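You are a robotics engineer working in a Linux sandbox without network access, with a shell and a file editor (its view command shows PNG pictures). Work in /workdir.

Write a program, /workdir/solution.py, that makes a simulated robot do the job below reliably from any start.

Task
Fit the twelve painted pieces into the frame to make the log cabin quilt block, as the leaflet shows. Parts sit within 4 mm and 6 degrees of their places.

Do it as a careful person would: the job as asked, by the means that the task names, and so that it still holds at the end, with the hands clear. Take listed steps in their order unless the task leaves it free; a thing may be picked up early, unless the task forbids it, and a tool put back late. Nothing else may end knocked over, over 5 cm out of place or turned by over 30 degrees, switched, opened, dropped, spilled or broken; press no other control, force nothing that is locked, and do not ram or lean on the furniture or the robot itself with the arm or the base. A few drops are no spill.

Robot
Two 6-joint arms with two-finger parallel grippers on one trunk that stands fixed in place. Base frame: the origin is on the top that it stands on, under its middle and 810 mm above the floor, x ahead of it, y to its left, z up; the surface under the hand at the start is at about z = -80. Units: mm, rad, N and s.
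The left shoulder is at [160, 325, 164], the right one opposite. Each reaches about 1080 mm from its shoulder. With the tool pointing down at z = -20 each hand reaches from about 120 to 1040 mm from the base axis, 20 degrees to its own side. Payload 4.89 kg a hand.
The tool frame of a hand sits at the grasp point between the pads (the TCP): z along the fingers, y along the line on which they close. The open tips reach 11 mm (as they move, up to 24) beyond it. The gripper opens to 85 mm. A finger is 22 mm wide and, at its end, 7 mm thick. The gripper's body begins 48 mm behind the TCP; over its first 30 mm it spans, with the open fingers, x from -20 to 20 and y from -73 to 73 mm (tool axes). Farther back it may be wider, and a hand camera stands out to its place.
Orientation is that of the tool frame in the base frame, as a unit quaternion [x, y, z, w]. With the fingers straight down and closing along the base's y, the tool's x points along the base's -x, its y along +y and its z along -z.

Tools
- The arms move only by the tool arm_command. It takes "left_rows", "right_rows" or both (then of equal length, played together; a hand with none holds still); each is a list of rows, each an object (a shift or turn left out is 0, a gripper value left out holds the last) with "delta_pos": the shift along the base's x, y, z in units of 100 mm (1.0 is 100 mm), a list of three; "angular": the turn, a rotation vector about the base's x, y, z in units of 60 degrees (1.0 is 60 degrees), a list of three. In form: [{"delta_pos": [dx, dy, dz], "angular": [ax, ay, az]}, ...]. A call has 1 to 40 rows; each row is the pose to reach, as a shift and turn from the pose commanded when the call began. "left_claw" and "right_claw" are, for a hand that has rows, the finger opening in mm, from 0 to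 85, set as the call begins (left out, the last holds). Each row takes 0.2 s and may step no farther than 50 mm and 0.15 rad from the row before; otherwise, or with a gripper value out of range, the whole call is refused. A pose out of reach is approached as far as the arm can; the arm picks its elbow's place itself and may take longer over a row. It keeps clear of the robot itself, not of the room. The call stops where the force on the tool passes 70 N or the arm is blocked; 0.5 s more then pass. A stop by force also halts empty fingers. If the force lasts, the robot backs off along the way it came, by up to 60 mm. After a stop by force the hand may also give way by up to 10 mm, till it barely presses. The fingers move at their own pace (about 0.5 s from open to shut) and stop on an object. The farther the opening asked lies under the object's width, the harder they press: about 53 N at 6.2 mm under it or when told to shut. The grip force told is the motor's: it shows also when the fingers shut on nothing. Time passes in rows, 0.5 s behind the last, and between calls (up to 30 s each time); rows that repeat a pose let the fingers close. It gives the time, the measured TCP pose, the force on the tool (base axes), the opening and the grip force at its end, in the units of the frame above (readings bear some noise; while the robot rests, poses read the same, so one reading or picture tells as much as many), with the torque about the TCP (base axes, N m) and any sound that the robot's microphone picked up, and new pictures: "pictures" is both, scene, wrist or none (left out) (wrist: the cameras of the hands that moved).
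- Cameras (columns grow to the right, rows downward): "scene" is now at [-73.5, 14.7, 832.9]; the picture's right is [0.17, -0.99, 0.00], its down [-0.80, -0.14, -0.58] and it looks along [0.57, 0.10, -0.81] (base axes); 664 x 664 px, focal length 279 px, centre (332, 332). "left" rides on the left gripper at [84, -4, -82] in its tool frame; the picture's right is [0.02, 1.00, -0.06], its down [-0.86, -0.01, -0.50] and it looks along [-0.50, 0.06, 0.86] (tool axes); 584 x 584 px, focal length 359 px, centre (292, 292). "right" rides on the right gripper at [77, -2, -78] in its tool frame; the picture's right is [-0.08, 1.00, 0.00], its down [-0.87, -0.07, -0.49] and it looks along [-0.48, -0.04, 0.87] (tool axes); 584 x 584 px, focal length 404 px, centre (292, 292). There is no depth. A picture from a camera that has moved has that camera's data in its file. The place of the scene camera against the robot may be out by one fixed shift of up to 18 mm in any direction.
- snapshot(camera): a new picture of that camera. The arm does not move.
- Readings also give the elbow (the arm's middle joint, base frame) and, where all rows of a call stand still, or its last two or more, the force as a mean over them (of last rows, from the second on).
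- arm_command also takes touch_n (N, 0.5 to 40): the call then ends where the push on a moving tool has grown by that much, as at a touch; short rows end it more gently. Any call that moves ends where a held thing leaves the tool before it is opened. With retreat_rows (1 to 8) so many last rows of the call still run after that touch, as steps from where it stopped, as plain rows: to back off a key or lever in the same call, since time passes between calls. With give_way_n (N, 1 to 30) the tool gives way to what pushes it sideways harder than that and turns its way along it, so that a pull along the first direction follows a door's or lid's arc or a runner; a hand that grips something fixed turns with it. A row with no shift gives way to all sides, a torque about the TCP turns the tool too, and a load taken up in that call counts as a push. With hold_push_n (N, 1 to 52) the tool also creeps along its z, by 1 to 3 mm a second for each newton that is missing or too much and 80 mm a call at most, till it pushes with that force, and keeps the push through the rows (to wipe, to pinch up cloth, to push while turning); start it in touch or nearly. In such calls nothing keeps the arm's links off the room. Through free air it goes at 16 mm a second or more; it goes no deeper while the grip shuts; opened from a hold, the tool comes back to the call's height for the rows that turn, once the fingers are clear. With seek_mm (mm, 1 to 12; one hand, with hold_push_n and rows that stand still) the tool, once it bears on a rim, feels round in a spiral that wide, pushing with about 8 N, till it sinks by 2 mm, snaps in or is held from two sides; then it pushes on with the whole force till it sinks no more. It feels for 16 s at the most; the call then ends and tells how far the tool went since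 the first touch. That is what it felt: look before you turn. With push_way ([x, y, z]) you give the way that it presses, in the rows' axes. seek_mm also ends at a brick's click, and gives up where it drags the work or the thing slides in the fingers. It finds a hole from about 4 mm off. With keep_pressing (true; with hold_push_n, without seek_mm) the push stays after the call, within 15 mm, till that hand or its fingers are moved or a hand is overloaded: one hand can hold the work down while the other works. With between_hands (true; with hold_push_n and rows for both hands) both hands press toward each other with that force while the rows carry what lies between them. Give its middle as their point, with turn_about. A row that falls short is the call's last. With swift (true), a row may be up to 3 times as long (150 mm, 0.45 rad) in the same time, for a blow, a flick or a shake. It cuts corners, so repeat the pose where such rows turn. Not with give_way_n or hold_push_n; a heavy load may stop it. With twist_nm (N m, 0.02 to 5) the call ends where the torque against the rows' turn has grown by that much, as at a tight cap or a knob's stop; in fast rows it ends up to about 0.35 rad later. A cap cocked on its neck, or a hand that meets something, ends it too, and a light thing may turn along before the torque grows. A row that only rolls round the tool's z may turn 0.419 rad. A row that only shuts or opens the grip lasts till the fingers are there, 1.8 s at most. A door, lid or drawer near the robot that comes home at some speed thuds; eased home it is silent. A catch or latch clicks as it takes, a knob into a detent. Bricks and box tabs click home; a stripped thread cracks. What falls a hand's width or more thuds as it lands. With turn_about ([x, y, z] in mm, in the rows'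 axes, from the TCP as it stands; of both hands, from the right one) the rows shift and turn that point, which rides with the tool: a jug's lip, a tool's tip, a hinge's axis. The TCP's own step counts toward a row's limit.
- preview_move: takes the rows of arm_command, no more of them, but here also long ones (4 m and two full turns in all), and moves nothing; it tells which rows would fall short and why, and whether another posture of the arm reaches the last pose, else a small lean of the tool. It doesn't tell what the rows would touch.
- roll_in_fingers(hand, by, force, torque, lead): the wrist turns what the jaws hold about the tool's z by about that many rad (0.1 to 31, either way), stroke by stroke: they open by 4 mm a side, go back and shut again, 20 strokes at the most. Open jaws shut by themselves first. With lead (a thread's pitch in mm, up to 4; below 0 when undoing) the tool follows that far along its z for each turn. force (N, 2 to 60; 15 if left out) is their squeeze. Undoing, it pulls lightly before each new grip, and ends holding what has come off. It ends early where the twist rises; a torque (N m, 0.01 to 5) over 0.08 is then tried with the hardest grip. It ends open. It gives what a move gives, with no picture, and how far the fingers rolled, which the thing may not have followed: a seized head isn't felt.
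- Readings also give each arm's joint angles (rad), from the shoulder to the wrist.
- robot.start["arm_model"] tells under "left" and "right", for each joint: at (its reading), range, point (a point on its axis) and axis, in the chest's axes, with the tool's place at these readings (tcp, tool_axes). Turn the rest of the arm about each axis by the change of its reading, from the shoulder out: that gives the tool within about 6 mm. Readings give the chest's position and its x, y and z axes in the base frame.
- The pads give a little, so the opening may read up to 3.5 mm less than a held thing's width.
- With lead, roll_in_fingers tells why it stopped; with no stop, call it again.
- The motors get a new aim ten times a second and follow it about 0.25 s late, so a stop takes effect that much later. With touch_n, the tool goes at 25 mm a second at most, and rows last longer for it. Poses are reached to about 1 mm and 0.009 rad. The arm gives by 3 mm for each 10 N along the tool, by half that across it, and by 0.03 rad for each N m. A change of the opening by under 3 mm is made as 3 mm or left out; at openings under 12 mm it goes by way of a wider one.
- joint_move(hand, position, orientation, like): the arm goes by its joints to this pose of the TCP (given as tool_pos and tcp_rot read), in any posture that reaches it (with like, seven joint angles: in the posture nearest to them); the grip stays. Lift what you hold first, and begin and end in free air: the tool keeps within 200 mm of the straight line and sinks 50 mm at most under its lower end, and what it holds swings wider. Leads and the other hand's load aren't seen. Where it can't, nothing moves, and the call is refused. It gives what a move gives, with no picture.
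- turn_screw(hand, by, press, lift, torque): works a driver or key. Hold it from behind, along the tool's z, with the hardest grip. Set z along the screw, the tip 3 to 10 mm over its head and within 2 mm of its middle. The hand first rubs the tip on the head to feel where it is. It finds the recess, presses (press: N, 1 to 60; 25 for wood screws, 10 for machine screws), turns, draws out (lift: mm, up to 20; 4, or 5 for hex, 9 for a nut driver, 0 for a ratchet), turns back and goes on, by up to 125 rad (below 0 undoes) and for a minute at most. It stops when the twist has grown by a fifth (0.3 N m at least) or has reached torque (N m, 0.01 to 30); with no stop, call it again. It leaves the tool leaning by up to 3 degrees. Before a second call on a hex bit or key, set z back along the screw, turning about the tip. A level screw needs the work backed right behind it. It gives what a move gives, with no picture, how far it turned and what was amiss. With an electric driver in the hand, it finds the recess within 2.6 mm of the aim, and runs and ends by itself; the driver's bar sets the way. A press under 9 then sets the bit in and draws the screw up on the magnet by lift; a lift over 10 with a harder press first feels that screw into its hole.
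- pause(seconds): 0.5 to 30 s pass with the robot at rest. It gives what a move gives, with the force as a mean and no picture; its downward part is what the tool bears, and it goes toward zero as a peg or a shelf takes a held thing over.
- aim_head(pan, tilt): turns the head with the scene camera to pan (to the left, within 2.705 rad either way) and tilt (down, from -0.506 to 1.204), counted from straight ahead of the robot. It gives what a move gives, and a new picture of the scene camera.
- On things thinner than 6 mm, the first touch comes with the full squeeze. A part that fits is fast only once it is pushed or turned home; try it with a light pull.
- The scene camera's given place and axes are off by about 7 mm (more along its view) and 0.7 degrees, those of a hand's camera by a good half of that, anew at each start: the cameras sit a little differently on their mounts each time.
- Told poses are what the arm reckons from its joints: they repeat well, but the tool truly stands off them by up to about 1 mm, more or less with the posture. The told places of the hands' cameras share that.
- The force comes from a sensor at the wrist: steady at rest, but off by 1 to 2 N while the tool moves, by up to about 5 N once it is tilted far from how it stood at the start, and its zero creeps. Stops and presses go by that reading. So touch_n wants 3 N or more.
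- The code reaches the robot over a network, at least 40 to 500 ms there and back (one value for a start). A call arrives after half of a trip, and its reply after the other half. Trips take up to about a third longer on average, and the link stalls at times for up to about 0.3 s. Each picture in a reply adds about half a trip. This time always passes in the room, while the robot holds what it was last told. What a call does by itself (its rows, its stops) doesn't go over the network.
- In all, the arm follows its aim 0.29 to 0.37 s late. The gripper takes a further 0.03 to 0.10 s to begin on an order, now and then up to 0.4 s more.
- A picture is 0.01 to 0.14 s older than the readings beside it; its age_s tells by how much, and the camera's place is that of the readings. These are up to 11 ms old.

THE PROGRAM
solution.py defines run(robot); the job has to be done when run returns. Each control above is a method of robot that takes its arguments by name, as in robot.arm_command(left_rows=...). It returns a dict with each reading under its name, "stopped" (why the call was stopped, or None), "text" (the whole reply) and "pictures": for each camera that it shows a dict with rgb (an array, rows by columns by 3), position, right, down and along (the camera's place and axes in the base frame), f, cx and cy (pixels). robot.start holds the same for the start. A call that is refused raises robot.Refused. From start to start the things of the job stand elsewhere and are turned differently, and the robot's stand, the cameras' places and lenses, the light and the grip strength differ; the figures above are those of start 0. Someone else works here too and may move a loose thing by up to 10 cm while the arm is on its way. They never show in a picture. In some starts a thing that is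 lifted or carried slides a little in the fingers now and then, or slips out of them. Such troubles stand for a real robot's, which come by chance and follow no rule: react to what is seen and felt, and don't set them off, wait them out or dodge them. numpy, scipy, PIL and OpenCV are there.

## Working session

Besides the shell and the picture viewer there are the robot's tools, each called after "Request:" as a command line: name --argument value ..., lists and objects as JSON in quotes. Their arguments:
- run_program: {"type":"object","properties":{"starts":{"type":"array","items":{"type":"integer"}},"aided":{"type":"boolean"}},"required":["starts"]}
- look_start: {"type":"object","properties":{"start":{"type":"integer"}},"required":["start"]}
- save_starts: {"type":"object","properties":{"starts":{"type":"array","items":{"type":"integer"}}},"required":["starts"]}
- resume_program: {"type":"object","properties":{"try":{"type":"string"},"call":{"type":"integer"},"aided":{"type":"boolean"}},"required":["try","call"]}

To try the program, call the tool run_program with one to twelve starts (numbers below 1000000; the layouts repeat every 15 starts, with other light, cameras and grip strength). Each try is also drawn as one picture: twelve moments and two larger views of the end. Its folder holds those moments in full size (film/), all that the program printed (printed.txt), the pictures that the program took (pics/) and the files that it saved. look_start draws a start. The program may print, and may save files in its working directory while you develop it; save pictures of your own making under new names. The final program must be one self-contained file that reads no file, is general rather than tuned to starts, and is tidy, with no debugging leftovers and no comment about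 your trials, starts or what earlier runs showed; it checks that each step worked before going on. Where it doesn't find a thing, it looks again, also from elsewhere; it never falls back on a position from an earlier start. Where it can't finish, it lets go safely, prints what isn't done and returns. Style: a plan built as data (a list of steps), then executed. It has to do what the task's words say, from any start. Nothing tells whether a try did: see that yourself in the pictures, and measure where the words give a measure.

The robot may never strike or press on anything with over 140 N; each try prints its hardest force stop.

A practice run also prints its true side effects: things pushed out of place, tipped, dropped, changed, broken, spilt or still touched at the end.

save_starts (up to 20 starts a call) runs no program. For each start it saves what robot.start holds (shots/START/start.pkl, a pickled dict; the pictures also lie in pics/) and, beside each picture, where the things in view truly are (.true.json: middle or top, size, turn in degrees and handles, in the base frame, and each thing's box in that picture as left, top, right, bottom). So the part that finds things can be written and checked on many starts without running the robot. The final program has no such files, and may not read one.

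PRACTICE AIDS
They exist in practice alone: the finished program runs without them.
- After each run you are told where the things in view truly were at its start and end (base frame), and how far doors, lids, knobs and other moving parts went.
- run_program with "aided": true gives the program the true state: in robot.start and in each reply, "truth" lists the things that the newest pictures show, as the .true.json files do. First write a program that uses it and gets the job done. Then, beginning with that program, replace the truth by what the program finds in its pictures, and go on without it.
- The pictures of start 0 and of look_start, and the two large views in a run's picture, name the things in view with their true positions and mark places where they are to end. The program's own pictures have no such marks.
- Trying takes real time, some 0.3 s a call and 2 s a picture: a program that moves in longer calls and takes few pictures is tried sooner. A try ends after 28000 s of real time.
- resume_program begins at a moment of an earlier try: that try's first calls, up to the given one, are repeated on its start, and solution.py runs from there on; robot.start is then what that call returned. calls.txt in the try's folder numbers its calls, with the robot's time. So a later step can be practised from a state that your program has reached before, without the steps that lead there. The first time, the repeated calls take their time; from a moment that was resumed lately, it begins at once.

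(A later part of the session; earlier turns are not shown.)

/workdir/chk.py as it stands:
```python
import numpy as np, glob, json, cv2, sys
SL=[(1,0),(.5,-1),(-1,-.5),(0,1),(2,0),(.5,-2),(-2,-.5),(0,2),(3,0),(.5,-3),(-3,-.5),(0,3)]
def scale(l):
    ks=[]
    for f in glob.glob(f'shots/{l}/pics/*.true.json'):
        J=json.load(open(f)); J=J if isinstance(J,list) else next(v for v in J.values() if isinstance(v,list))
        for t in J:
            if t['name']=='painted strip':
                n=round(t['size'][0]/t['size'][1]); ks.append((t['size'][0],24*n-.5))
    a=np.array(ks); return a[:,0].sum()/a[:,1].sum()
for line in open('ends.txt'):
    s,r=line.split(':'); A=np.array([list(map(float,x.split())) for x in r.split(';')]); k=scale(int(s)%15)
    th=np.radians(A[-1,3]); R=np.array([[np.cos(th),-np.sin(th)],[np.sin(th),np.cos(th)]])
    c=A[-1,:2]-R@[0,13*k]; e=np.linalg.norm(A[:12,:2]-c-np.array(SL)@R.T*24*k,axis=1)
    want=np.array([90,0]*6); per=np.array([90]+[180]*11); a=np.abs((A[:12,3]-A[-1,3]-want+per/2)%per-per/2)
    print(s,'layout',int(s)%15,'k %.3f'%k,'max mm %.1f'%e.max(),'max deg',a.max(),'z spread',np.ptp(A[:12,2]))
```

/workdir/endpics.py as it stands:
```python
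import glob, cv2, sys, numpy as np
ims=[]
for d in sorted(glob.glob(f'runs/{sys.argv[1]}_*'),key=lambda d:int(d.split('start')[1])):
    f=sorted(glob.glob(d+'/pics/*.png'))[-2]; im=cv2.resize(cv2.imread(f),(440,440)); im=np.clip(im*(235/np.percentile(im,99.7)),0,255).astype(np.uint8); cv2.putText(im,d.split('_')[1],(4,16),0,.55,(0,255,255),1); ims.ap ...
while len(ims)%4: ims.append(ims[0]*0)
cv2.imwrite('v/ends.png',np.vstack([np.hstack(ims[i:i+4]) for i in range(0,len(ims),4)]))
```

Request:
run_program --starts '[40005,40006,40007,40008,40009,40010,40011,40012]'

```text
start 40005: the program ran to its end; ended at 689 s after 230 calls; force stops 0; side effects: none; picture: runs/037_start40005/film.png
truly, at the start (base frame, mm): painted square middle [850.0, 310.0, -72.0], turned -171.0 degrees; painted strip middle [566.0, 353.0, -72.0], turned 147.0 degrees; painted strip middle [968.0, 407.0, -72.0], turned -87.0 degrees; painted strip middle [413.0, 277.0, -72.0], turned -167.0 degrees; painted strip middle [996.0, 737.0, -72.0], turned 41.0 degrees; painted strip middle [1027.0, 660.0, -72.0], turned 76.0 degrees; painted strip middle [493.0, 439.0, -72.0], turned -130.0 degrees; painted strip middle [962.0, 498.0, -72.0], turned -138.0 degrees; painted strip middle [850.0, 667.0, -72.0], turned -42.0 degrees; painted strip middle [590.0, 542.0, -72.0], turned -139.0 degrees; painted strip middle [679.0, 187.0, -72.0], turned 75.0 degrees; painted strip middle [913.0, 553.0, -72.0], turned -153.0 degrees; block frame middle [746.0, 429.0, -64.0], turned -139.0 degrees
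truly, at the end (base frame, mm): painted square middle [720.0, 424.0, -59.0], turned -139.0 degrees; painted strip middle [714.0, 447.0, -59.0], turned -139.0 degrees; painted strip middle [746.0, 461.0, -59.0], turned -49.0 degrees; painted strip middle [751.0, 421.0, -59.0], turned -139.0 degrees; painted strip middle [703.0, 409.0, -59.0], turned -49.0 degrees; painted strip middle [699.0, 464.0, -59.0], turned 40.0 degrees; painted strip middle [763.0, 475.0, -59.0], turned -49.0 degrees; painted strip middle [765.0, 405.0, -59.0], turned -139.0 degrees; painted strip middle [686.0, 395.0, -59.0], turned -49.0 degrees; painted strip middle [684.0, 482.0, -59.0], turned -139.0 degrees; painted strip middle [780.0, 490.0, -59.0], turned 131.0 degrees; painted strip middle [780.0, 388.0, -59.0], turned -139.0 degrees; block frame middle [745.0, 429.0, -64.0], turned -139.0 degrees; block leaflet middle [921.0, 146.0, 52.0], turned -130.0 degrees
The block is complete.

start 40006: the program ran to its end; ended at 865 s after 307 calls; force stops 0; side effects: none; picture: runs/037_start40006/film.png
truly, at the start (base frame, mm): painted square middle [502.0, 267.0, -70.0], turned -83.0 degrees; painted strip middle [692.0, 238.0, -70.0], turned 120.0 degrees; painted strip middle [1071.0, 527.0, -70.0], turned 45.0 degrees; painted strip middle [603.0, 183.0, -70.0], turned -120.0 degrees; painted strip middle [865.0, 582.0, -70.0], turned 92.0 degrees; painted strip middle [608.0, 553.0, -70.0], turned 63.0 degrees; painted strip middle [514.0, 450.0, -70.0], turned -13.0 degrees; painted strip middle [1003.0, 556.0, -70.0], turned -156.0 degrees; painted strip middle [833.0, 755.0, -70.0], turned 37.0 degrees; painted strip middle [533.0, 372.0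, -70.0], turned -139.0 degrees; painted strip middle [607.0, 311.0, -70.0], turned -140.0 degrees; painted strip middle [967.0, 666.0, -70.0], turned 77.0 degrees
truly, at the end (base frame, mm): painted square middle [731.0, 459.0, -57.0], turned -49.0 degrees; painted strip middle [725.0, 484.0, -57.0], turned -139.0 degrees; painted strip middle [759.0, 499.0, -57.0], turned 131.0 degrees; painted strip middle [764.0, 457.0, -57.0], turned -139.0 degrees; painted strip middle [713.0, 444.0, -57.0], turned 131.0 degrees; painted strip middle [709.0, 502.0, -57.0], turned 41.0 degrees; painted strip middle [776.0, 514.0, -57.0], turned -49.0 degrees; painted strip middle [779.0, 439.0, -57.0], turned -139.0 degrees; painted strip middle [694.0, 428.0, -57.0], turned -49.0 degrees; painted strip middle [693.0, 520.0, -57.0], turned -139.0 degrees; painted strip middle [793.0, 530.0, -57.0], turned -49.0 degrees; painted strip middle [794.0, 422.0, -57.0], turned 41.0 degrees; block frame middle [757.0, 465.0, -61.0], turned -139.0 degrees; block leaflet middle [991.0, 223.0, 61.0], turned -146.0 degrees
Fitting the white square: it slipped out of the fingers.
Fitting the long blue strip: it slipped out of the fingers.
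Fitting the long blue strip: it slipped out of the fingers.
The block is complete.

start 40007: the program ran to its end; ended at 705 s after 242 calls; force stops 0; side effects: none; picture: runs/037_start40007/film.png
truly, at the start (base frame, mm): painted square middle [709.0, -387.0, -68.0], turned -25.0 degrees; painted strip middle [382.0, -383.0, -68.0], turned 140.0 degrees; painted strip middle [939.0, -332.0, -68.0], turned 132.0 degrees; painted strip middle [403.0, -206.0, -68.0], turned -163.0 degrees; painted strip middle [841.0, -81.0, -68.0], turned -18.0 degrees; painted strip middle [1034.0, -372.0, -68.0], turned -115.0 degrees; painted strip middle [428.0, -81.0, -68.0], turned 32.0 degrees; painted strip middle [888.0, -265.0, -68.0], turned -175.0 degrees; painted strip middle [1044.0, -69.0, -68.0], turned -1.0 degrees; painted strip middle [389.0, -148.0, -68.0], turned -178.0 degrees; painted strip middle [486.0, -337.0, -68.0], turned 72.0 degrees; painted strip middle [978.0, -178.0, -68.0], turned 168.0 degrees; block leaflet middle [603.0, -559.0, 57.0], turned -167.0 degrees; block frame middle [667.0, -231.0, -59.0], turned -178.0 degrees
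truly, at the end (base frame, mm): painted square middle [640.0, -217.0, -54.0], turned 2.0 degrees; painted strip middle [652.0, -192.0, -54.0], turned -178.0 degrees; painted strip middle [690.0, -203.0, -54.0], turned 92.0 degrees; painted strip middle [666.0, -241.0, -54.0], turned -178.0 degrees; painted strip middle [615.0, -218.0, -54.0], turned -88.0 degrees; painted strip middle [651.0, -166.0, -54.0], turned -179.0 degrees; painted strip middle [715.0, -202.0, -54.0], turned 92.0 degrees; painted strip middle [666.0, -266.0, -54.0], turned -178.0 degrees; painted strip middle [588.0, -218.0, -54.0], turned 92.0 degrees; painted strip middle [649.0, -140.0, -54.0], turned -178.0 degrees; painted strip middle [741.0, -200.0, -54.0], turned 92.0 degrees; painted strip middle [669.0, -293.0, -54.0], turned -178.0 degrees; block frame middle [666.0, -230.0, -59.0], turned -178.0 degrees; block leaflet middle [603.0, -559.0, 57.0], turned -167.0 degrees
Fitting the long grey strip: it isn't where it was.
The block is complete.

start 40008: the program ran to its end; ended at 782 s after 258 calls; force stops 0; side effects: none; picture: runs/037_start40008/film.png
truly, at the start (base frame, mm): painted square middle [603.0, -252.0, -66.0], turned 87.0 degrees; painted strip middle [543.0, -401.0, -66.0], turned -164.0 degrees; painted strip middle [902.0, -192.0, -66.0], turned -112.0 degrees; painted strip middle [526.0, -253.0, -66.0], turned 178.0 degrees; painted strip middle [969.0, -284.0, -66.0], turned 167.0 degrees; painted strip middle [966.0, -449.0, -66.0], turned -55.0 degrees; painted strip middle [538.0, -117.0, -66.0], turned -12.0 degrees; painted strip middle [1019.0, -352.0, -66.0], turned 174.0 degrees; painted strip middle [846.0,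 -95.0, -66.0], turned 11.0 degrees; painted strip middle [454.0, -209.0, -66.0], turned 4.0 degrees; painted strip middle [553.0, -329.0, -66.0], turned -151.0 degrees; painted strip middle [1025.0, -177.0, -66.0], turned 153.0 degrees; block leaflet middle [675.0, -580.0, 61.0], turned -169.0 degrees; block frame middle [749.0, -267.0, -58.0], turned -179.0 degrees
truly, at the end (base frame, mm): painted square middle [726.0, -254.0, -54.0], turned 91.0 degrees; painted strip middle [737.0, -232.0, -54.0], turned -179.0 degrees; painted strip middle [770.0, -243.0, -54.0], turned -89.0 degrees; painted strip middle [748.0, -276.0, -54.0], turned -179.0 degrees; painted strip middle [703.0, -254.0, -54.0], turned 91.0 degrees; painted strip middle [736.0, -210.0, -54.0], turned 0.0 degrees; painted strip middle [792.0, -242.0, -54.0], turned -89.0 degrees; painted strip middle [748.0, -298.0, -54.0], turned -179.0 degrees; painted strip middle [681.0, -254.0, -54.0], turned -89.0 degrees; painted strip middle [735.0, -187.0, -54.0], turned 1.0 degrees; painted strip middle [814.0, -241.0, -54.0], turned -89.0 degrees; painted strip middle [749.0, -320.0, -54.0], turned 1.0 degrees; block frame middle [748.0, -266.0, -58.0], turned -179.0 degrees; block leaflet middle [675.0, -580.0, 61.0], turned -169.0 degrees
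Fitting the long grey strip: it slipped out of the fingers.
Fitting the long navy strip: it slipped out of the fingers.
Fitting the long navy strip: it slipped out of the fingers.
The block is complete.

start 40009: the program ran to its end; ended at 678 s after 227 calls; force stops 0; side effects: none; picture: runs/037_start40009/film.png
truly, at the start (base frame, mm): painted square middle [578.0, -357.0, -65.0], turned 25.0 degrees; painted strip middle [441.0, -390.0, -65.0], turned -148.0 degrees; painted strip middle [899.0, -176.0, -65.0], turned 93.0 degrees; painted strip middle [687.0, -123.0, -65.0], turned 22.0 degrees; painted strip middle [1053.0, -189.0, -65.0], turned 173.0 degrees; painted strip middle [977.0, -346.0, -65.0], turned -3.0 degrees; painted strip middle [448.0, -131.0, -65.0], turned -5.0 degrees; painted strip middle [983.0, -399.0, -65.0], turned 163.0 degrees; painted strip middle [878.0, -290.0, -65.0], turned -105.0 degrees; painted strip middle [493.0, -231.0, -65.0], turned -148.0 degrees; painted strip middle [363.0, -300.0, -65.0], turned -80.0 degrees; painted strip middle [1005.0, -267.0, -65.0], turned -174.0 degrees; block leaflet middle [801.0, -588.0, 70.0], turned -170.0 degrees; block frame middle [735.0, -295.0, -56.0], turned 177.0 degrees
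truly, at the end (base frame, mm): painted square middle [712.0, -281.0, -52.0], turned -3.0 degrees; painted strip middle [724.0, -258.0, -52.0], turned 177.0 degrees; painted strip middle [759.0, -271.0, -52.0], turned 87.0 degrees; painted strip middle [733.0, -305.0, -52.0], turned -3.0 degrees; painted strip middle [688.0, -279.0, -52.0], turned -93.0 degrees; painted strip middle [725.0, -234.0, -52.0], turned -3.0 degrees; painted strip middle [782.0, -272.0, -52.0], turned -93.0 degrees; painted strip middle [732.0, -328.0, -52.0], turned 177.0 degrees; painted strip middle [664.0, -277.0, -52.0], turned -93.0 degrees; painted strip middle [726.0, -210.0, -52.0], turned 177.0 degrees; painted strip middle [805.0, -273.0, -52.0], turned -93.0 degrees; painted strip middle [731.0, -352.0, -52.0], turned 177.0 degrees; block frame middle [734.0, -295.0, -56.0], turned 177.0 degrees; block leaflet middle [801.0, -588.0, 70.0], turned -170.0 degrees
Fitting the short light blue strip: it isn't where it was.
The block is complete.

start 40010: the program ran to its end; ended at 595 s after 212 calls; force stops 0; side effects: none; picture: runs/037_start40010/film.png
truly, at the start (base frame, mm): painted square middle [618.0, -107.0, -66.0], turned 114.0 degrees; painted strip middle [598.0, -178.0, -66.0], turned -21.0 degrees; painted strip middle [707.0, -85.0, -66.0], turned -132.0 degrees; painted strip middle [420.0, -198.0, -66.0], turned 171.0 degrees; painted strip middle [964.0, -343.0, -66.0], turned 37.0 degrees; painted strip middle [848.0, -454.0, -66.0], turned 178.0 degrees; painted strip middle [491.0, -322.0, -66.0], turned -171.0 degrees; painted strip middle [967.0, -409.0, -66.0], turned 178.0 degrees; painted strip middle [1021.0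, -218.0, -66.0], turned -140.0 degrees; painted strip middle [463.0, -124.0, -66.0], turned 18.0 degrees; painted strip middle [578.0, -260.0, -66.0], turned -172.0 degrees; painted strip middle [952.0, -178.0, -66.0], turned -90.0 degrees; block leaflet middle [674.0, -592.0, 50.0], turned 178.0 degrees; block frame middle [782.0, -276.0, -58.0], turned 175.0 degrees
truly, at the end (base frame, mm): painted square middle [757.0, -260.0, -53.0], turned 85.0 degrees; painted strip middle [772.0, -236.0, -53.0], turned -5.0 degrees; painted strip middle [808.0, -252.0, -53.0], turned -95.0 degrees; painted strip middle [779.0, -287.0, -53.0], turned 175.0 degrees; painted strip middle [732.0, -257.0, -53.0], turned 85.0 degrees; painted strip middle [774.0, -211.0, -53.0], turned 174.0 degrees; painted strip middle [833.0, -254.0, -53.0], turned -95.0 degrees; painted strip middle [777.0, -312.0, -53.0], turned 175.0 degrees; painted strip middle [706.0, -255.0, -53.0], turned -95.0 degrees; painted strip middle [776.0, -185.0, -53.0], turned -5.0 degrees; painted strip middle [858.0, -255.0, -53.0], turned -95.0 degrees; painted strip middle [775.0, -338.0, -53.0], turned 175.0 degrees; block frame middle [781.0, -276.0, -58.0], turned 175.0 degrees; block leaflet middle [674.0, -592.0, 50.0], turned 178.0 degrees
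The block is complete.

start 40011: the program ran to its end; ended at 613 s after 222 calls; force stops 0; side effects: none; picture: runs/037_start40011/film.png
truly, at the start (base frame, mm): painted square middle [572.0, -230.0, -68.0], turned -85.0 degrees; painted strip middle [714.0, -98.0, -68.0], turned 168.0 degrees; painted strip middle [901.0, -297.0, -68.0], turned -151.0 degrees; painted strip middle [580.0, -378.0, -68.0], turned 62.0 degrees; painted strip middle [964.0, -424.0, -68.0], turned -135.0 degrees; painted strip middle [865.0, -91.0, -68.0], turned 164.0 degrees; painted strip middle [441.0, -201.0, -68.0], turned -1.0 degrees; painted strip middle [936.0, -357.0, -68.0], turned 173.0 degrees; painted strip middle [968.0, -165.0, -68.0], turned -168.0 degrees; painted strip middle [603.0, -80.0, -68.0], turned 6.0 degrees; painted strip middle [759.0, -431.0, -68.0], turned -165.0 degrees; painted strip middle [1086.0, -302.0, -68.0], turned -65.0 degrees; block leaflet middle [667.0, -608.0, 65.0], turned -179.0 degrees; block frame middle [740.0, -261.0, -60.0], turned 177.0 degrees
truly, at the end (base frame, mm): painted square middle [718.0, -247.0, -56.0], turned -93.0 degrees; painted strip middle [730.0, -226.0, -56.0], turned 177.0 degrees; painted strip middle [762.0, -238.0, -56.0], turned -93.0 degrees; painted strip middle [738.0, -270.0, -56.0], turned -3.0 degrees; painted strip middle [696.0, -245.0, -56.0], turned -93.0 degrees; painted strip middle [731.0, -203.0, -56.0], turned 176.0 degrees; painted strip middle [784.0, -239.0, -56.0], turned -93.0 degrees; painted strip middle [737.0, -292.0, -56.0], turned 177.0 degrees; painted strip middle [673.0, -244.0, -56.0], turned -93.0 degrees; painted strip middle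 [732.0, -181.0, -56.0], turned -3.0 degrees; painted strip middle [807.0, -240.0, -56.0], turned -93.0 degrees; painted strip middle [736.0, -314.0, -56.0], turned -3.0 degrees; block frame middle [739.0, -260.0, -60.0], turned 177.0 degrees; block leaflet middle [667.0, -608.0, 65.0], turned -179.0 degrees
Fitting the short cream strip: it isn't where it was.
The block is complete.

start 40012: the program ran to its end; ended at 695 s after 234 calls; force stops 0; side effects: none; picture: runs/037_start40012/film.png
truly, at the start (base frame, mm): painted square middle [760.0, -115.0, -65.0], turned -48.0 degrees; painted strip middle [466.0, -273.0, -65.0], turned 146.0 degrees; painted strip middle [943.0, -326.0, -65.0], turned 33.0 degrees; painted strip middle [486.0, -400.0, -65.0], turned -55.0 degrees; painted strip middle [921.0, -223.0, -65.0], turned -90.0 degrees; painted strip middle [980.0, -574.0, -65.0], turned 21.0 degrees; painted strip middle [541.0, -119.0, -65.0], turned 19.0 degrees; painted strip middle [984.0, -392.0, -65.0], turned 179.0 degrees; painted strip middle [1013.0, -178.0, -65.0], turned -178.0 degrees; painted strip middle [595.0, -237.0, -65.0], turned 122.0 degrees; painted strip middle [553.0, -330.0, -65.0], turned -180.0 degrees; painted strip middle [1086.0, -313.0, -65.0], turned 154.0 degrees; block leaflet middle [681.0, -613.0, 49.0], turned 164.0 degrees; block frame middle [784.0, -296.0, -56.0], turned 178.0 degrees
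truly, at the end (base frame, mm): painted square middle [760.0, -282.0, -52.0], turned -92.0 degrees; painted strip middle [773.0, -258.0, -52.0], turned 178.0 degrees; painted strip middle [809.0, -271.0, -52.0], turned 88.0 degrees; painted strip middle [783.0, -306.0, -52.0], turned -2.0 degrees; painted strip middle [735.0, -280.0, -52.0], turned -92.0 degrees; painted strip middle [773.0, -233.0, -52.0], turned -3.0 degrees; painted strip middle [833.0, -272.0, -52.0], turned 88.0 degrees; painted strip middle [781.0, -330.0, -52.0], turned 178.0 degrees; painted strip middle [710.0, -279.0, -52.0], turned -92.0 degrees; painted strip middle [774.0, -208.0, -52.0], turned 178.0 degrees; painted strip middle [857.0, -272.0, -52.0], turned -92.0 degrees; painted strip middle [781.0, -355.0, -52.0], turned -2.0 degrees; block frame middle [784.0, -296.0, -56.0], turned 178.0 degrees; block leaflet middle [681.0, -613.0, 49.0], turned 164.0 degrees
The block is complete.
```

```bash
cd /workdir && md5sum solution.py && cat > ends.txt <<'E'
40005: 720 424 -59 -139; 714 447 -59 -139; 746 461 -59 -49; 751 421 -59 -139; 703 409 -59 -49; 699 464 -59 40; 763 475 -59 -49; 765 405 -59 -139; 686 395 -59 -49; 684 482 -59 -139; 780 490 -59 131; 780 388 -59 -139; 745 429 -64 -139
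40006: 731 459 -57 -49; 725 484 -57 -139; 759 499 -57 131; 764 457 -57 -139; 713 444 -57 131; 709 502 -57 41; 776 514 -57 -49; 779 439 -57 -139; 694 428 -57 -49; 693 520 -57 -139; 793 530 -57 -49; 794 422 -57 41; 757 465 -61 -139
40007: 640 -217 -54 2; 652 -192 -54 -178; 690 -203 -54 92; 666 -241 -54 -178; 615 -218 -54 -88; 651 -166 -54 -179; 715 -202 -54 92; 666 -266 -54 -178; 588 -218 -54 92; 649 -140 -54 -178; 741 -200 -54 92; 669 -293 -54 -178; 666 -230 -59 -178
40008: 726 -254 -54 91; 737 -232 -54 -179; 770 -243 -54 -89; 748 -276 -54 -179; 703 -254 -54 91; 736 -210 -54 0; 792 -242 -54 -89; 748 -298 -54 -179; 681 -254 -54 -89; 735 -187 -54 1; 814 -241 -54 -89; 749 -320 -54 1; 748 -266 -58 -179
40009: 712 -281 -52 -3; 724 -258 -52 177; 759 -271 -52 87; 733 -305 -52 -3; 688 -279 -52 -93; 725 -234 -52 -3; 782 -272 -52 -93; 732 -328 -52 177; 664 -277 -52 -93; 726 -210 -52 177; 805 -273 -52 -93; 731 -352 -52 177; 734 -295 -56 177
40010: 757 -260 -53 85; 772 -236 -53 -5; 808 -252 -53 -95; 779 -287 -53 175; 732 -257 -53 85; 774 -211 -53 174; 833 -254 -53 -95; 777 -312 -53 175; 706 -255 -53 -95; 776 -185 -53 -5; 858 -255 -53 -95; 775 -338 -53 175; 781 -276 -58 175
40011: 718 -247 -56 -93; 730 -226 -56 177; 762 -238 -56 -93; 738 -270 -56 -3; 696 -245 -56 -93; 731 -203 -56 176; 784 -239 -56 -93; 737 -292 -56 177; 673 -244 -56 -93; 732 -181 -56 -3; 807 -240 -56 -93; 736 -314 -56 -3; 739 -260 -60 177
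40012: 760 -282 -52 -92; 773 -258 -52 178; 809 -271 -52 88; 783 -306 -52 -2; 735 -280 -52 -92; 773 -233 -52 -3; 833 -272 -52 88; 781 -330 -52 178; 710 -279 -52 -92; 774 -208 -52 178; 857 -272 -52 -92; 781 -355 -52 -2; 784 -296 -56 178
E
python3 chk.py; python3 endpics.py 037
```

```text
d55a69be8876e80acd5d5ce8939f618b  solution.py
40005 layout 0 k 0.928 max mm 1.4 max deg 1.0 z spread 0.0
40006 layout 1 k 0.983 max mm 1.3 max deg 0.0 z spread 0.0
40007 layout 2 k 1.065 max mm 1.8 max deg 1.0 z spread 0.0
40008 layout 3 k 0.932 max mm 1.1 max deg 1.0 z spread 0.0
40009 layout 4 k 0.983 max mm 1.5 max deg 0.0 z spread 0.0
40010 layout 5 k 1.053 max mm 1.6 max deg 1.0 z spread 0.0
40011 layout 6 k 0.926 max mm 1.0 max deg 1.0 z spread 0.0
40012 layout 7 k 1.018 max mm 2.4 max deg 1.0 z spread 0.0
```

Request:
run_program --starts '[40013,40014,40015,40016,40017,40018,40019]'

```text
start 40013: the program ran to its end; ended at 780 s after 247 calls; force stops 0; side effects: none; picture: runs/038_start40013/film.png
truly, at the start (base frame, mm): painted square middle [605.0, -273.0, -67.0], turned 23.0 degrees; painted strip middle [569.0, -515.0, -67.0], turned -33.0 degrees; painted strip middle [906.0, -193.0, -67.0], turned -161.0 degrees; painted strip middle [389.0, -344.0, -67.0], turned -94.0 degrees; painted strip middle [935.0, -569.0, -67.0], turned -57.0 degrees; painted strip middle [1067.0, -285.0, -67.0], turned 4.0 degrees; painted strip middle [743.0, -182.0, -67.0], turned 154.0 degrees; painted strip middle [976.0, -473.0, -67.0], turned 175.0 degrees; painted strip middle [972.0, -234.0, -67.0], turned 100.0 degrees; painted strip middle [542.0, -202.0, -67.0], turned -160.0 degrees; painted strip middle [548.0, -400.0, -67.0], turned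 -173.0 degrees; painted strip middle [1051.0, -364.0, -67.0], turned 177.0 degrees; block leaflet middle [646.0, -673.0, 54.0], turned -176.0 degrees; block frame middle [773.0, -363.0, -59.0], turned 178.0 degrees
truly, at the end (base frame, mm): painted square middle [750.0, -349.0, -54.0], turned -2.0 degrees; painted strip middle [762.0, -326.0, -54.0], turned -2.0 degrees; painted strip middle [797.0, -339.0, -54.0], turned -92.0 degrees; painted strip middle [772.0, -373.0, -54.0], turned 178.0 degrees; painted strip middle [726.0, -348.0, -54.0], turned -92.0 degrees; painted strip middle [762.0, -303.0, -54.0], turned -2.0 degrees; painted strip middle [820.0, -339.0, -54.0], turned 88.0 degrees; painted strip middle [771.0, -396.0, -54.0], turned 178.0 degrees; painted strip middle [702.0, -347.0, -54.0], turned 88.0 degrees; painted strip middle [763.0, -278.0, -54.0], turned 178.0 degrees; painted strip middle [843.0, -340.0, -54.0], turned -92.0 degrees; painted strip middle [770.0, -419.0, -54.0], turned 178.0 degrees; block frame middle [773.0, -362.0, -59.0], turned 178.0 degrees; block leaflet middle [646.0, -673.0, 54.0], turned -176.0 degrees
The block is complete.

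start 40014: the program ran to its end; ended at 799 s after 289 calls; force stops 0; side effects: none; picture: runs/038_start40014/film.png
truly, at the start (base frame, mm): painted square middle [793.0, -183.0, -59.0], turned -82.0 degrees; painted strip middle [557.0, -374.0, -61.0], turned 119.0 degrees; painted strip middle [696.0, -147.0, -61.0], turned 10.0 degrees; painted strip middle [567.0, -268.0, -61.0], turned 144.0 degrees; painted strip middle [911.0, -392.0, -61.0], turned 174.0 degrees; painted strip middle [731.0, -484.0, -61.0], turned 173.0 degrees; painted strip middle [559.0, -176.0, -61.0], turned -31.0 degrees; painted strip middle [995.0, -468.0, -61.0], turned -165.0 degrees; painted strip middle [1011.0, -238.0, -61.0], turned -59.0 degrees; painted strip middle [403.0, -252.0, -61.0], turned 85.0 degrees; painted strip middle [424.0, -434.0, -61.0], turned 89.0 degrees; painted strip middle [1034.0, -342.0, -61.0], turned -179.0 degrees; block leaflet middle [732.0, -641.0, 70.0], turned 174.0 degrees
truly, at the end (base frame, mm): painted square middle [716.0, -309.0, -48.0], turned -95.0 degrees; painted strip middle [729.0, -286.0, -48.0], turned 175.0 degrees; painted strip middle [764.0, -301.0, -48.0], turned 85.0 degrees; painted strip middle [737.0, -335.0, -48.0], turned 175.0 degrees; painted strip middle [691.0, -306.0, -48.0], turned -95.0 degrees; painted strip middle [731.0, -261.0, -48.0], turned 175.0 degrees; painted strip middle [788.0, -302.0, -48.0], turned -95.0 degrees; painted strip middle [735.0, -359.0, -48.0], turned 175.0 degrees; painted strip middle [666.0, -304.0, -48.0], turned -95.0 degrees; painted strip middle [733.0, -236.0, -48.0], turned -5.0 degrees; painted strip middle [813.0, -304.0, -48.0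], turned 85.0 degrees; painted strip middle [734.0, -383.0, -48.0], turned 175.0 degrees; block frame middle [739.0, -324.0, -53.0], turned 175.0 degrees; block leaflet middle [732.0, -641.0, 70.0], turned 174.0 degrees
Fitting the white strip: it slipped out of the fingers.
Fitting the long light blue strip: it isn't where it was.
Fitting the long light blue strip: it slipped out of the fingers.
Fitting the short grey strip: it slipped out of the fingers.
Fitting the short navy strip: it slipped out of the fingers.
The block is complete.

start 40015: the program ran to its end; ended at 631 s after 222 calls; force stops 0; side effects: none; picture: runs/038_start40015/film.png
truly, at the start (base frame, mm): painted square middle [626.0, -52.0, -67.0], turned -140.0 degrees; painted strip middle [600.0, -403.0, -67.0], turned 144.0 degrees; painted strip middle [685.0, -65.0, -67.0], turned -171.0 degrees; painted strip middle [550.0, -102.0, -67.0], turned 172.0 degrees; painted strip middle [829.0, -70.0, -67.0], turned 72.0 degrees; painted strip middle [988.0, -254.0, -67.0], turned 25.0 degrees; painted strip middle [437.0, -239.0, -67.0], turned 25.0 degrees; painted strip middle [986.0, -381.0, -67.0], turned 167.0 degrees; painted strip middle [983.0, -128.0, -67.0], turned -162.0 degrees; painted strip middle [434.0, -140.0, -67.0], turned -149.0 degrees; painted strip middle [551.0, -219.0, -67.0], turned -90.0 degrees; painted strip middle [819.0, -390.0, -67.0], turned -169.0 degrees; block leaflet middle [736.0, -556.0, 59.0], turned 179.0 degrees
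truly, at the end (base frame, mm): painted square middle [717.0, -218.0, -55.0], turned 179.0 degrees; painted strip middle [729.0, -197.0, -55.0], turned 179.0 degrees; painted strip middle [761.0, -208.0, -55.0], turned 89.0 degrees; painted strip middle [738.0, -241.0, -55.0], turned 179.0 degrees; painted strip middle [695.0, -218.0, -55.0], turned 89.0 degrees; painted strip middle [728.0, -174.0, -55.0], turned -1.0 degrees; painted strip middle [783.0, -208.0, -55.0], turned 89.0 degrees; painted strip middle [738.0, -263.0, -55.0], turned 179.0 degrees; painted strip middle [672.0, -217.0, -55.0], turned -91.0 degrees; painted strip middle [729.0, -151.0, -55.0], turned 179.0 degrees; painted strip middle [805.0, -208.0, -55.0], turned -91.0 degrees; painted strip middle [738.0, -285.0, -55.0], turned 179.0 degrees; block frame middle [739.0, -231.0, -59.0], turned 179.0 degrees; block leaflet middle [736.0, -556.0, 59.0], turned 179.0 degrees
The block is complete.

start 40016: the program ran to its end; ended at 1194 s after 266 calls; force stops 0; side effects: none; picture: runs/038_start40016/film.png
truly, at the start (base frame, mm): painted square middle [704.0, -420.0, -62.0], turned -168.0 degrees; painted strip middle [498.0, -300.0, -62.0], turned -37.0 degrees; painted strip middle [752.0, -90.0, -62.0], turned 126.0 degrees; painted strip middle [555.0, -302.0, -62.0], turned -91.0 degrees; painted strip middle [1114.0, -293.0, -62.0], turned 42.0 degrees; painted strip middle [1052.0, -108.0, -62.0], turned -135.0 degrees; painted strip middle [485.0, -83.0, -62.0], turned -174.0 degrees; painted strip middle [939.0, -423.0, -62.0], turned 156.0 degrees; painted strip middle [915.0, -75.0, -62.0], turned 165.0 degrees; painted strip middle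 [485.0, -173.0, -62.0], turned 173.0 degrees; painted strip middle [432.0, -409.0, -62.0], turned 150.0 degrees; painted strip middle [1020.0, -222.0, -62.0], turned 179.0 degrees; block frame middle [753.0, -251.0, -53.0], turned 178.0 degrees
truly, at the end (base frame, mm): painted square middle [728.0, -238.0, -48.0], turned 178.0 degrees; painted strip middle [741.0, -214.0, -48.0], turned -2.0 degrees; painted strip middle [776.0, -228.0, -48.0], turned 88.0 degrees; painted strip middle [751.0, -263.0, -48.0], turned 178.0 degrees; painted strip middle [703.0, -238.0, -48.0], turned 88.0 degrees; painted strip middle [741.0, -190.0, -48.0], turned 178.0 degrees; painted strip middle [801.0, -229.0, -48.0], turned 88.0 degrees; painted strip middle [750.0, -294.0, -48.0], turned 173.0 degrees; painted strip middle [678.0, -238.0, -48.0], turned 88.0 degrees; painted strip middle [741.0, -166.0, -48.0], turned 178.0 degrees; painted strip middle [825.0, -249.0, -48.0], turned 89.0 degrees; painted strip middle [1020.0, -222.0, -62.0], turned 179.0 degrees; block frame middle [752.0, -252.0, -53.0], turned 178.0 degrees; block leaflet middle [824.0, -579.0, 62.0], turned 176.0 degrees
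Fitting the short navy strip: the fingers can't get at it.
Fitting the long blue strip: the fingers can't get at it.
Fitting the long blue strip: the fingers can't get at it.
Fitting the long blue strip: the fingers can't get at it.
Fitting the long blue strip: the fingers can't get at it.
Fitting the long blue strip: the fingers can't get at it.
Fitting the long blue strip: the fingers can't get at it.
Fitting the long blue strip: the fingers can't get at it.
Fitting the long blue strip: the fingers can't get at it.
Fitting the long blue strip: the fingers can't get at it.
Fitting the long blue strip: the fingers can't get at it.
Fitting the long blue strip: the fingers can't get at it.
Fitting the long blue strip: the fingers can't get at it.
Fitting the long blue strip: the fingers can't get at it.
Fitting the long blue strip: the fingers can't get at it.
Fitting the long blue strip: the fingers can't get at it.
Fitting the long blue strip: the fingers can't get at it.
Fitting the long blue strip: the fingers can't get at it.
Fitting the long blue strip: the fingers can't get at it.
Fitting the long blue strip: the fingers can't get at it.
Fitting the long blue strip: the fingers can't get at it.
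Fitting the long blue strip: the fingers can't get at it.
Fitting the long blue strip: the fingers can't get at it.
Fitting the long blue strip: the fingers can't get at it.
Fitting the long blue strip: the fingers can't get at it.
Fitting the long blue strip: the fingers can't get at it.
Stopped: the long blue strip won't go into its slot. Not done: fit the short navy strip, fit the long navy strip, check the whole block, take the hand away.

start 40017: the program ran to its end; ended at 723 s after 258 calls; force stops 0; side effects: none; picture: runs/038_start40017/film.png
truly, at the start (base frame, mm): painted square middle [589.0, -407.0, -63.0], turned -25.0 degrees; painted strip middle [516.0, -485.0, -63.0], turned 178.0 degrees; painted strip middle [862.0, -182.0, -63.0], turned -170.0 degrees; painted strip middle [617.0, -304.0, -61.0], turned 93.0 degrees; painted strip middle [787.0, -184.0, -63.0], turned 70.0 degrees; painted strip middle [1050.0, -478.0, -63.0], turned -80.0 degrees; painted strip middle [541.0, -204.0, -63.0], turned -172.0 degrees; painted strip middle [945.0, -497.0, -63.0], turned -153.0 degrees; painted strip middle [933.0, -265.0, -63.0], turned -110.0 degrees; painted strip middle [509.0, -271.0, -63.0], turned 174.0 degrees; painted strip middle [399.0, -382.0, -63.0], turned 125.0 degrees; painted strip middle [1073.0, -266.0, -63.0], turned 166.0 degrees; block leaflet middle [637.0, -650.0, 53.0], turned 177.0 degrees
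truly, at the end (base frame, mm): painted square middle [722.0, -341.0, -50.0], turned -4.0 degrees; painted strip middle [736.0, -318.0, -50.0], turned 176.0 degrees; painted strip middle [772.0, -333.0, -50.0], turned -94.0 degrees; painted strip middle [745.0, -367.0, -50.0], turned -4.0 degrees; painted strip middle [698.0, -339.0, -50.0], turned 86.0 degrees; painted strip middle [738.0, -293.0, -50.0], turned 175.0 degrees; painted strip middle [796.0, -334.0, -50.0], turned 86.0 degrees; painted strip middle [743.0, -392.0, -50.0], turned 176.0 degrees; painted strip middle [673.0, -337.0, -50.0], turned -95.0 degrees; painted strip middle [740.0, -268.0, -50.0], turned 176.0 degrees; painted strip middle [821.0, -336.0, -50.0], turned 86.0 degrees; painted strip middle [741.0, -416.0, -50.0], turned -4.0 degrees; block frame middle [746.0, -356.0, -54.0], turned 176.0 degrees; block leaflet middle [637.0, -650.0, 53.0], turned 177.0 degrees
Fitting the long navy strip: it slipped out of the fingers.
The block is complete.

start 40018: the program ran to its end; ended at 621 s after 211 calls; force stops 0; side effects: none; picture: runs/038_start40018/film.png
truly, at the start (base frame, mm): painted square middle [459.0, -250.0, -66.0], turned 147.0 degrees; painted strip middle [667.0, -408.0, -66.0], turned 88.0 degrees; painted strip middle [664.0, -78.0, -66.0], turned 61.0 degrees; painted strip middle [329.0, -90.0, -66.0], turned -11.0 degrees; painted strip middle [895.0, -428.0, -66.0], turned 166.0 degrees; painted strip middle [793.0, -325.0, -66.0], turned 178.0 degrees; painted strip middle [422.0, -117.0, -66.0], turned -116.0 degrees; painted strip middle [776.0, -389.0, -66.0], turned 177.0 degrees; painted strip middle [830.0, -99.0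, -66.0], turned 18.0 degrees; painted strip middle [300.0, -166.0, -66.0], turned 172.0 degrees; painted strip middle [375.0, -370.0, -66.0], turned -169.0 degrees; painted strip middle [845.0, -206.0, -66.0], turned -180.0 degrees; block leaflet middle [533.0, -552.0, 67.0], turned 180.0 degrees; block frame middle [617.0, -238.0, -58.0], turned 179.0 degrees
truly, at the end (base frame, mm): painted square middle [593.0, -224.0, -53.0], turned 178.0 degrees; painted strip middle [605.0, -201.0, -53.0], turned 178.0 degrees; painted strip middle [640.0, -214.0, -53.0], turned 88.0 degrees; painted strip middle [615.0, -248.0, -53.0], turned -2.0 degrees; painted strip middle [569.0, -223.0, -53.0], turned -92.0 degrees; painted strip middle [605.0, -178.0, -53.0], turned 178.0 degrees; painted strip middle [663.0, -214.0, -53.0], turned -92.0 degrees; painted strip middle [614.0, -271.0, -53.0], turned 178.0 degrees; painted strip middle [545.0, -222.0, -53.0], turned 88.0 degrees; painted strip middle [606.0, -154.0, -53.0], turned 178.0 degrees; painted strip middle [686.0, -214.0, -53.0], turned -92.0 degrees; painted strip middle [614.0, -294.0, -53.0], turned 179.0 degrees; block frame middle [616.0, -238.0, -58.0], turned 179.0 degrees; block leaflet middle [533.0, -552.0, 67.0], turned 180.0 degrees
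The block is complete.

start 40019: the program ran to its end; ended at 725 s after 224 calls; force stops 0; side effects: none; picture: runs/038_start40019/film.png
truly, at the start (base frame, mm): painted square middle [482.0, 463.0, -70.0], turned 17.0 degrees; painted strip middle [694.0, 230.0, -70.0], turned -67.0 degrees; painted strip middle [802.0, 710.0, -70.0], turned -151.0 degrees; painted strip middle [567.0, 216.0, -70.0], turned -149.0 degrees; painted strip middle [967.0, 674.0, -70.0], turned 40.0 degrees; painted strip middle [889.0, 589.0, -70.0], turned -132.0 degrees; painted strip middle [559.0, 542.0, -70.0], turned -95.0 degrees; painted strip middle [1008.0, 553.0, -70.0], turned -126.0 degrees; painted strip middle [880.0, 685.0, -70.0], turned 46.0 degrees; painted strip middle [416.0, 332.0, -70.0], turned -143.0 degrees; painted strip middle [577.0, 384.0, -70.0], turned -44.0 degrees; painted strip middle [890.0, 406.0, -70.0], turned 52.0 degrees; block frame middle [750.0, 486.0, -62.0], turned -136.0 degrees
truly, at the end (base frame, mm): painted square middle [723.0, 479.0, -57.0], turned 44.0 degrees; painted strip middle [715.0, 504.0, -57.0], turned 44.0 degrees; painted strip middle [749.0, 521.0, -57.0], turned 134.0 degrees; painted strip middle [756.0, 478.0, -57.0], turned -136.0 degrees; painted strip middle [705.0, 462.0, -57.0], turned -46.0 degrees; painted strip middle [698.0, 522.0, -57.0], turned -137.0 degrees; painted strip middle [765.0, 537.0, -57.0], turned -46.0 degrees; painted strip middle [772.0, 461.0, -57.0], turned -136.0 degrees; painted strip middle [687.0, 446.0, -57.0], turned -46.0 degrees; painted strip middle [680.0, 539.0, -57.0], turned -136.0 degrees; painted strip middle [782.0, 554.0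, -57.0], turned -46.0 degrees; painted strip middle [789.0, 444.0, -57.0], turned 44.0 degrees; block frame middle [749.0, 486.0, -62.0], turned -136.0 degrees; block leaflet middle [1028.0, 287.0, 64.0], turned -132.0 degrees
The block is complete.
```

```bash
cd /workdir && cat upics.py; ls runs/038_start40016/pics | tr '\n' ' ' | cut -c1-3000; echo; sed -n '185,245p' runs/038_start40016/calls.txt | cut -c1-260
```

```text
import glob,json,numpy as np,cv2,sys
d,a,b=sys.argv[1],int(sys.argv[2]),int(sys.argv[3])
T={int(l.split()[0]):l.split()[1] for l in open(f'runs/{d}/calls.txt') if l.split()[0].isdigit()}
ims=[]
for f in sorted(glob.glob(f'/workdir/runs/{d}/pics/*.json')):
    J=json.load(open(f)); n=int(f.split('/')[-1][:3])
    if a<=n<=b:
        print(n,np.round(J.get('position')),T.get(n))
        im=cv2.imread(f[:-4]+'png'); im=np.clip(im*(235/np.percentile(im,99.5)),0,255).astype(np.uint8); im=cv2.resize(im,(400,400)); cv2.putText(im,str(n),(5,20),0,.6,(0,255,255)); ims.append(im)
print({k:v for k,v in T.items() if a<=k<=b})
ims=ims[:12]
while len(ims)%4: ims.append(ims[0]*0)
cv2.imwrite('v/a.png',np.vstack([np.hstack(ims[i:i+4]) for i in range(0,len(ims),4)]))
000_left.json 000_left.png 000_right.json 000_right.png 000_scene.json 000_scene.png 005_right.json 005_right.png 006_right.json 006_right.png 008_right.json 008_right.png 011_right.json 011_right.png 012_right.json 012_right.png 014_right.json 014_right.png 015_right.json 015_right.png 017_right.json 017_right.png 018_right.json 018_right.png 022_right.json 022_right.png 027_right.json 027_right.png 029_right.json 029_right.png 032_right.json 032_right.png 036_right.json 036_right.png 045_right.json 045_right.png 046_right.json 046_right.png 047_right.json 047_right.png 049_right.json 049_right.png 051_right.json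 051_right.png 055_right.json 055_right.png 063_right.json 063_right.png 064_right.json 064_right.png 066_right.json 066_right.png 067_right.json 067_right.png 070_right.json 070_right.png 074_right.json 074_right.png 082_right.json 082_right.png 083_right.json 083_right.png 084_right.json 084_right.png 085_right.json 085_right.png 089_right.json 089_right.png 093_right.json 093_right.png 100_right.json 100_right.png 101_right.json 101_right.png 102_right.json 102_right.png 104_right.json 104_right.png 106_right.json 106_right.png 115_right.json 115_right.png 116_right.json 116_right.png 118_right.json 118_right.png 122_right.json 122_right.png 129_right.json 129_right.png 130_right.json 130_right.png 131_right.json 131_right.png 132_right.json 132_right.png 135_right.json 135_right.png 144_right.json 144_right.png 145_right.json 145_right.png 147_right.json 147_right.png 151_right.json 151_right.png 158_right.json 158_right.png 159_right.json 159_right.png 160_right.json 160_right.png 161_right.json 161_right.png 163_right.json 163_right.png 168_right.json 168_right.png 175_right.json 175_right.png 176_right.json 176_right.png 177_right.json 177_right.png 178_right.json 178_right.png 180_right.json 180_right.png 184_right.json 184_right.png 190_right.json 190_right.png 191_right.json 191_right.png 192_right.json 192_right.png 194_right.json 194_right.png 196_right.json 196_right.png 200_right.json 200_right.png 207_right.json 207_right.png 208_right.json 208_right.png 210_right.json 210_right.png 211_right.json 211_right.png 214_right.json 214_right.png 217_right.json 217_right.png 223_right.json 223_right.png 224_right.json 224_right.png 226_right.json 226_right.png 227_right.json 227_right.png 229_right.json 229_right.png 232_right.json 232_right.png 239_right.json 239_right.png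 240_right.json 240_right.png 245_right.json 245_right.png 246_right.json 246_right.png 252_right.json 252_right.png 253_right.json 253_right.png 259_right.json 259_right.png 260_right.json 260_right.png 261_right.json 261_right.png 262_right.json 262_right.png 263_right.json 263_right.png 265_right.json 265_right.png 266_right.json 266_right.png 267_right.json 267_right.png 268_right.json 268_right.png 270_right.json 270_right.png 271_right.json 271_right.png 272_right.json 272_right.png 273_right.json 273_right.png 275_right.json 275_right.png 276_right.json 

185 580.6 s arm_command
186 583.6 s arm_command
187 585.4 s arm_command
188 589.5 s arm_command
189 591.5 s arm_command
190 598.1 s arm_command
191 601.4 s arm_command
192 604.2 s arm_command
193 606.6 s arm_command
194 608.5 s arm_command
195 611.0 s arm_command
196 613.2 s arm_command
197 615.5 s arm_command
198 621.0 s arm_command
199 624.7 s arm_command
200 627.8 s arm_command
201 630.4 s arm_command
202 632.6 s arm_command
203 634.9 s arm_command
204 640.3 s arm_command
205 644.0 s arm_command
206 647.0 s arm_command
207 649.6 s arm_command
208 651.8 s arm_command
209 654.1 s arm_command
210 670.8 s arm_command
211 675.7 s arm_command
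212 678.6 s arm_command
213 680.8 s arm_command
214 683.7 s arm_command
215 686.0 s arm_command
216 703.5 s arm_command
217 705.9 s arm_command
218 722.8 s arm_command
219 725.2 s arm_command
220 741.9 s arm_command
221 744.1 s arm_command
222 761.2 s arm_command
223 763.5 s arm_command
224 780.5 s arm_command
225 782.8 s arm_command
226 801.2 s arm_command
227 803.5 s arm_command
228 820.2 s arm_command
229 822.7 s arm_command
230 840.1 s arm_command
231 842.5 s arm_command
232 859.2 s arm_command
233 861.5 s arm_command
234 878.5 s arm_command
235 880.8 s arm_command
236 897.2 s arm_command
237 899.5 s arm_command
238 916.7 s arm_command
239 919.1 s arm_command
240 936.2 s arm_command
241 938.5 s arm_command
242 957.4 s arm_command
243 959.7 s arm_command
244 976.3 s arm_command
245 978.6 s arm_command
```

View /workdir/runs/038_start40016/film.png

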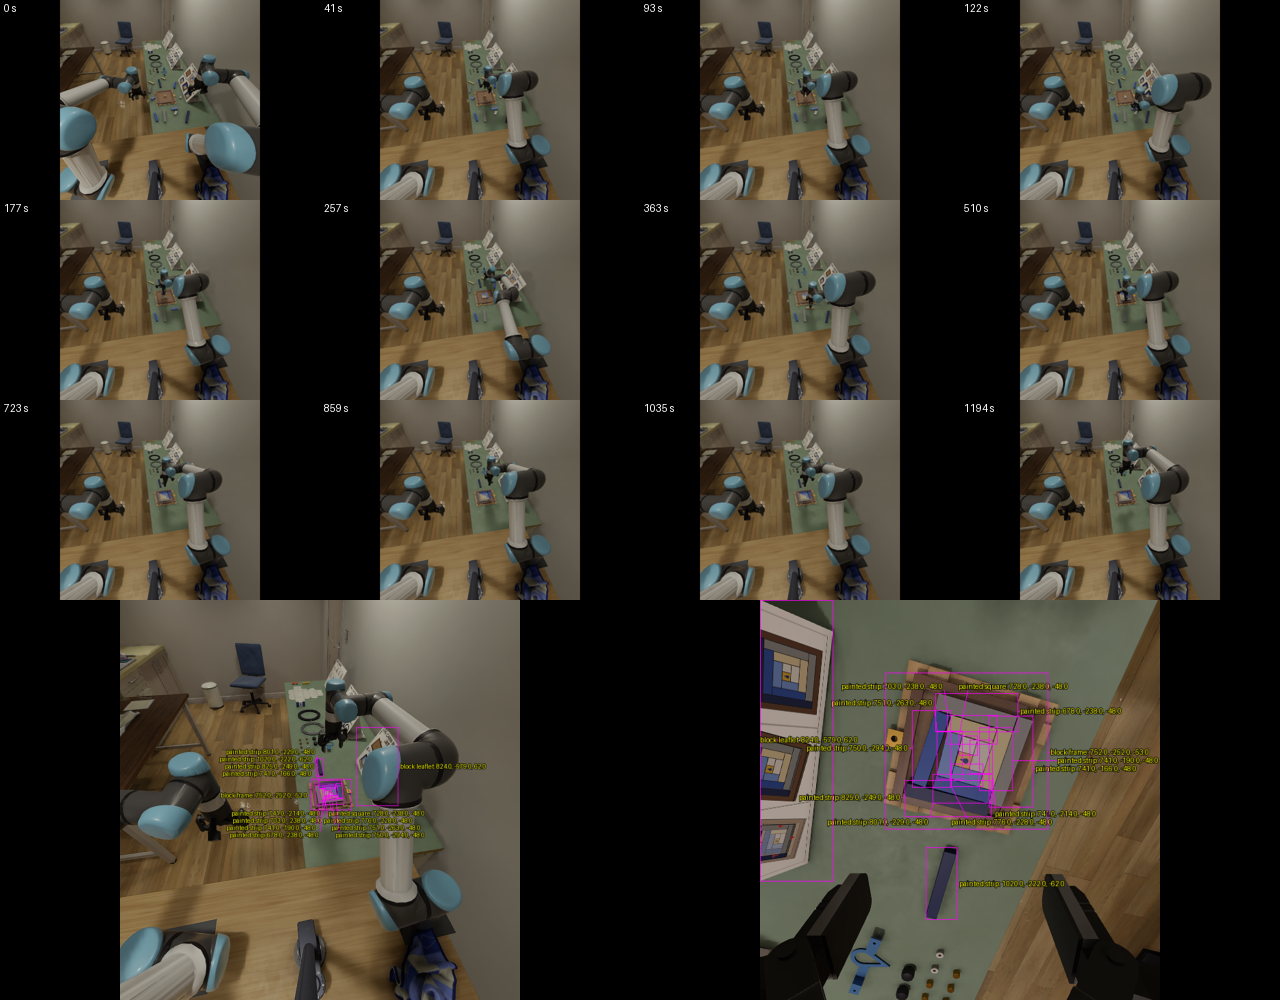

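```bash
cd /workdir && python3 upics.py 038_start40016 229 262; sed -n '172,186p' runs/038_start40016/calls.txt
```

```text
229 [ 359. -364.   81.] 822.7
232 [ 839. -143.   92.] 859.2
239 [ 929. -144.  214.] 919.1
240 [ 791. -137.  214.] 936.2
245 [ 926. -143.  215.] 978.6
246 [ 790. -136.  215.] 996.3
252 [ 927. -144.  215.] 1054.6
253 [ 789. -137.  215.] 1056.9
259 [ 722. -331.  216.] 1117.3
260 [ 860. -338.  216.] 1133.8
261 [ 771. -369.  214.] 1136.1
262 [ 898. -315.  214.] 1153.5
{229: '822.7', 230: '840.1', 231: '842.5', 232: '859.2', 233: '861.5', 234: '878.5', 235: '880.8', 236: '897.2', 237: '899.5', 238: '916.7', 239: '919.1', 240: '936.2', 241: '938.5', 242: '957.4', 243: '959.7', 244: '976.3', 245: '978.6', 246: '996.3', 247: '998.6', 248: '1015.8', 249: '1018.1', 250: '1035.5', 251: '1037.8', 252: '1054.6', 253: '1056.9', 254: '1074.3', 255: '1076.6', 256: '1094.0', 257: '1096.3', 258: '1115.0', 259: '1117.3', 260: '1133.8', 261: '1136.1', 262: '1153.5'}
172 542.3 s arm_command
173 544.0 s arm_command
174 548.2 s arm_command
175 550.1 s arm_command
176 554.9 s arm_command
177 558.2 s arm_command
178 561.4 s arm_command
179 563.9 s arm_command
180 565.8 s arm_command
181 568.3 s arm_command
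182 570.4 s arm_command
183 572.7 s arm_command
184 578.3 s arm_command
185 580.6 s arm_command
186 583.6 s arm_command
```

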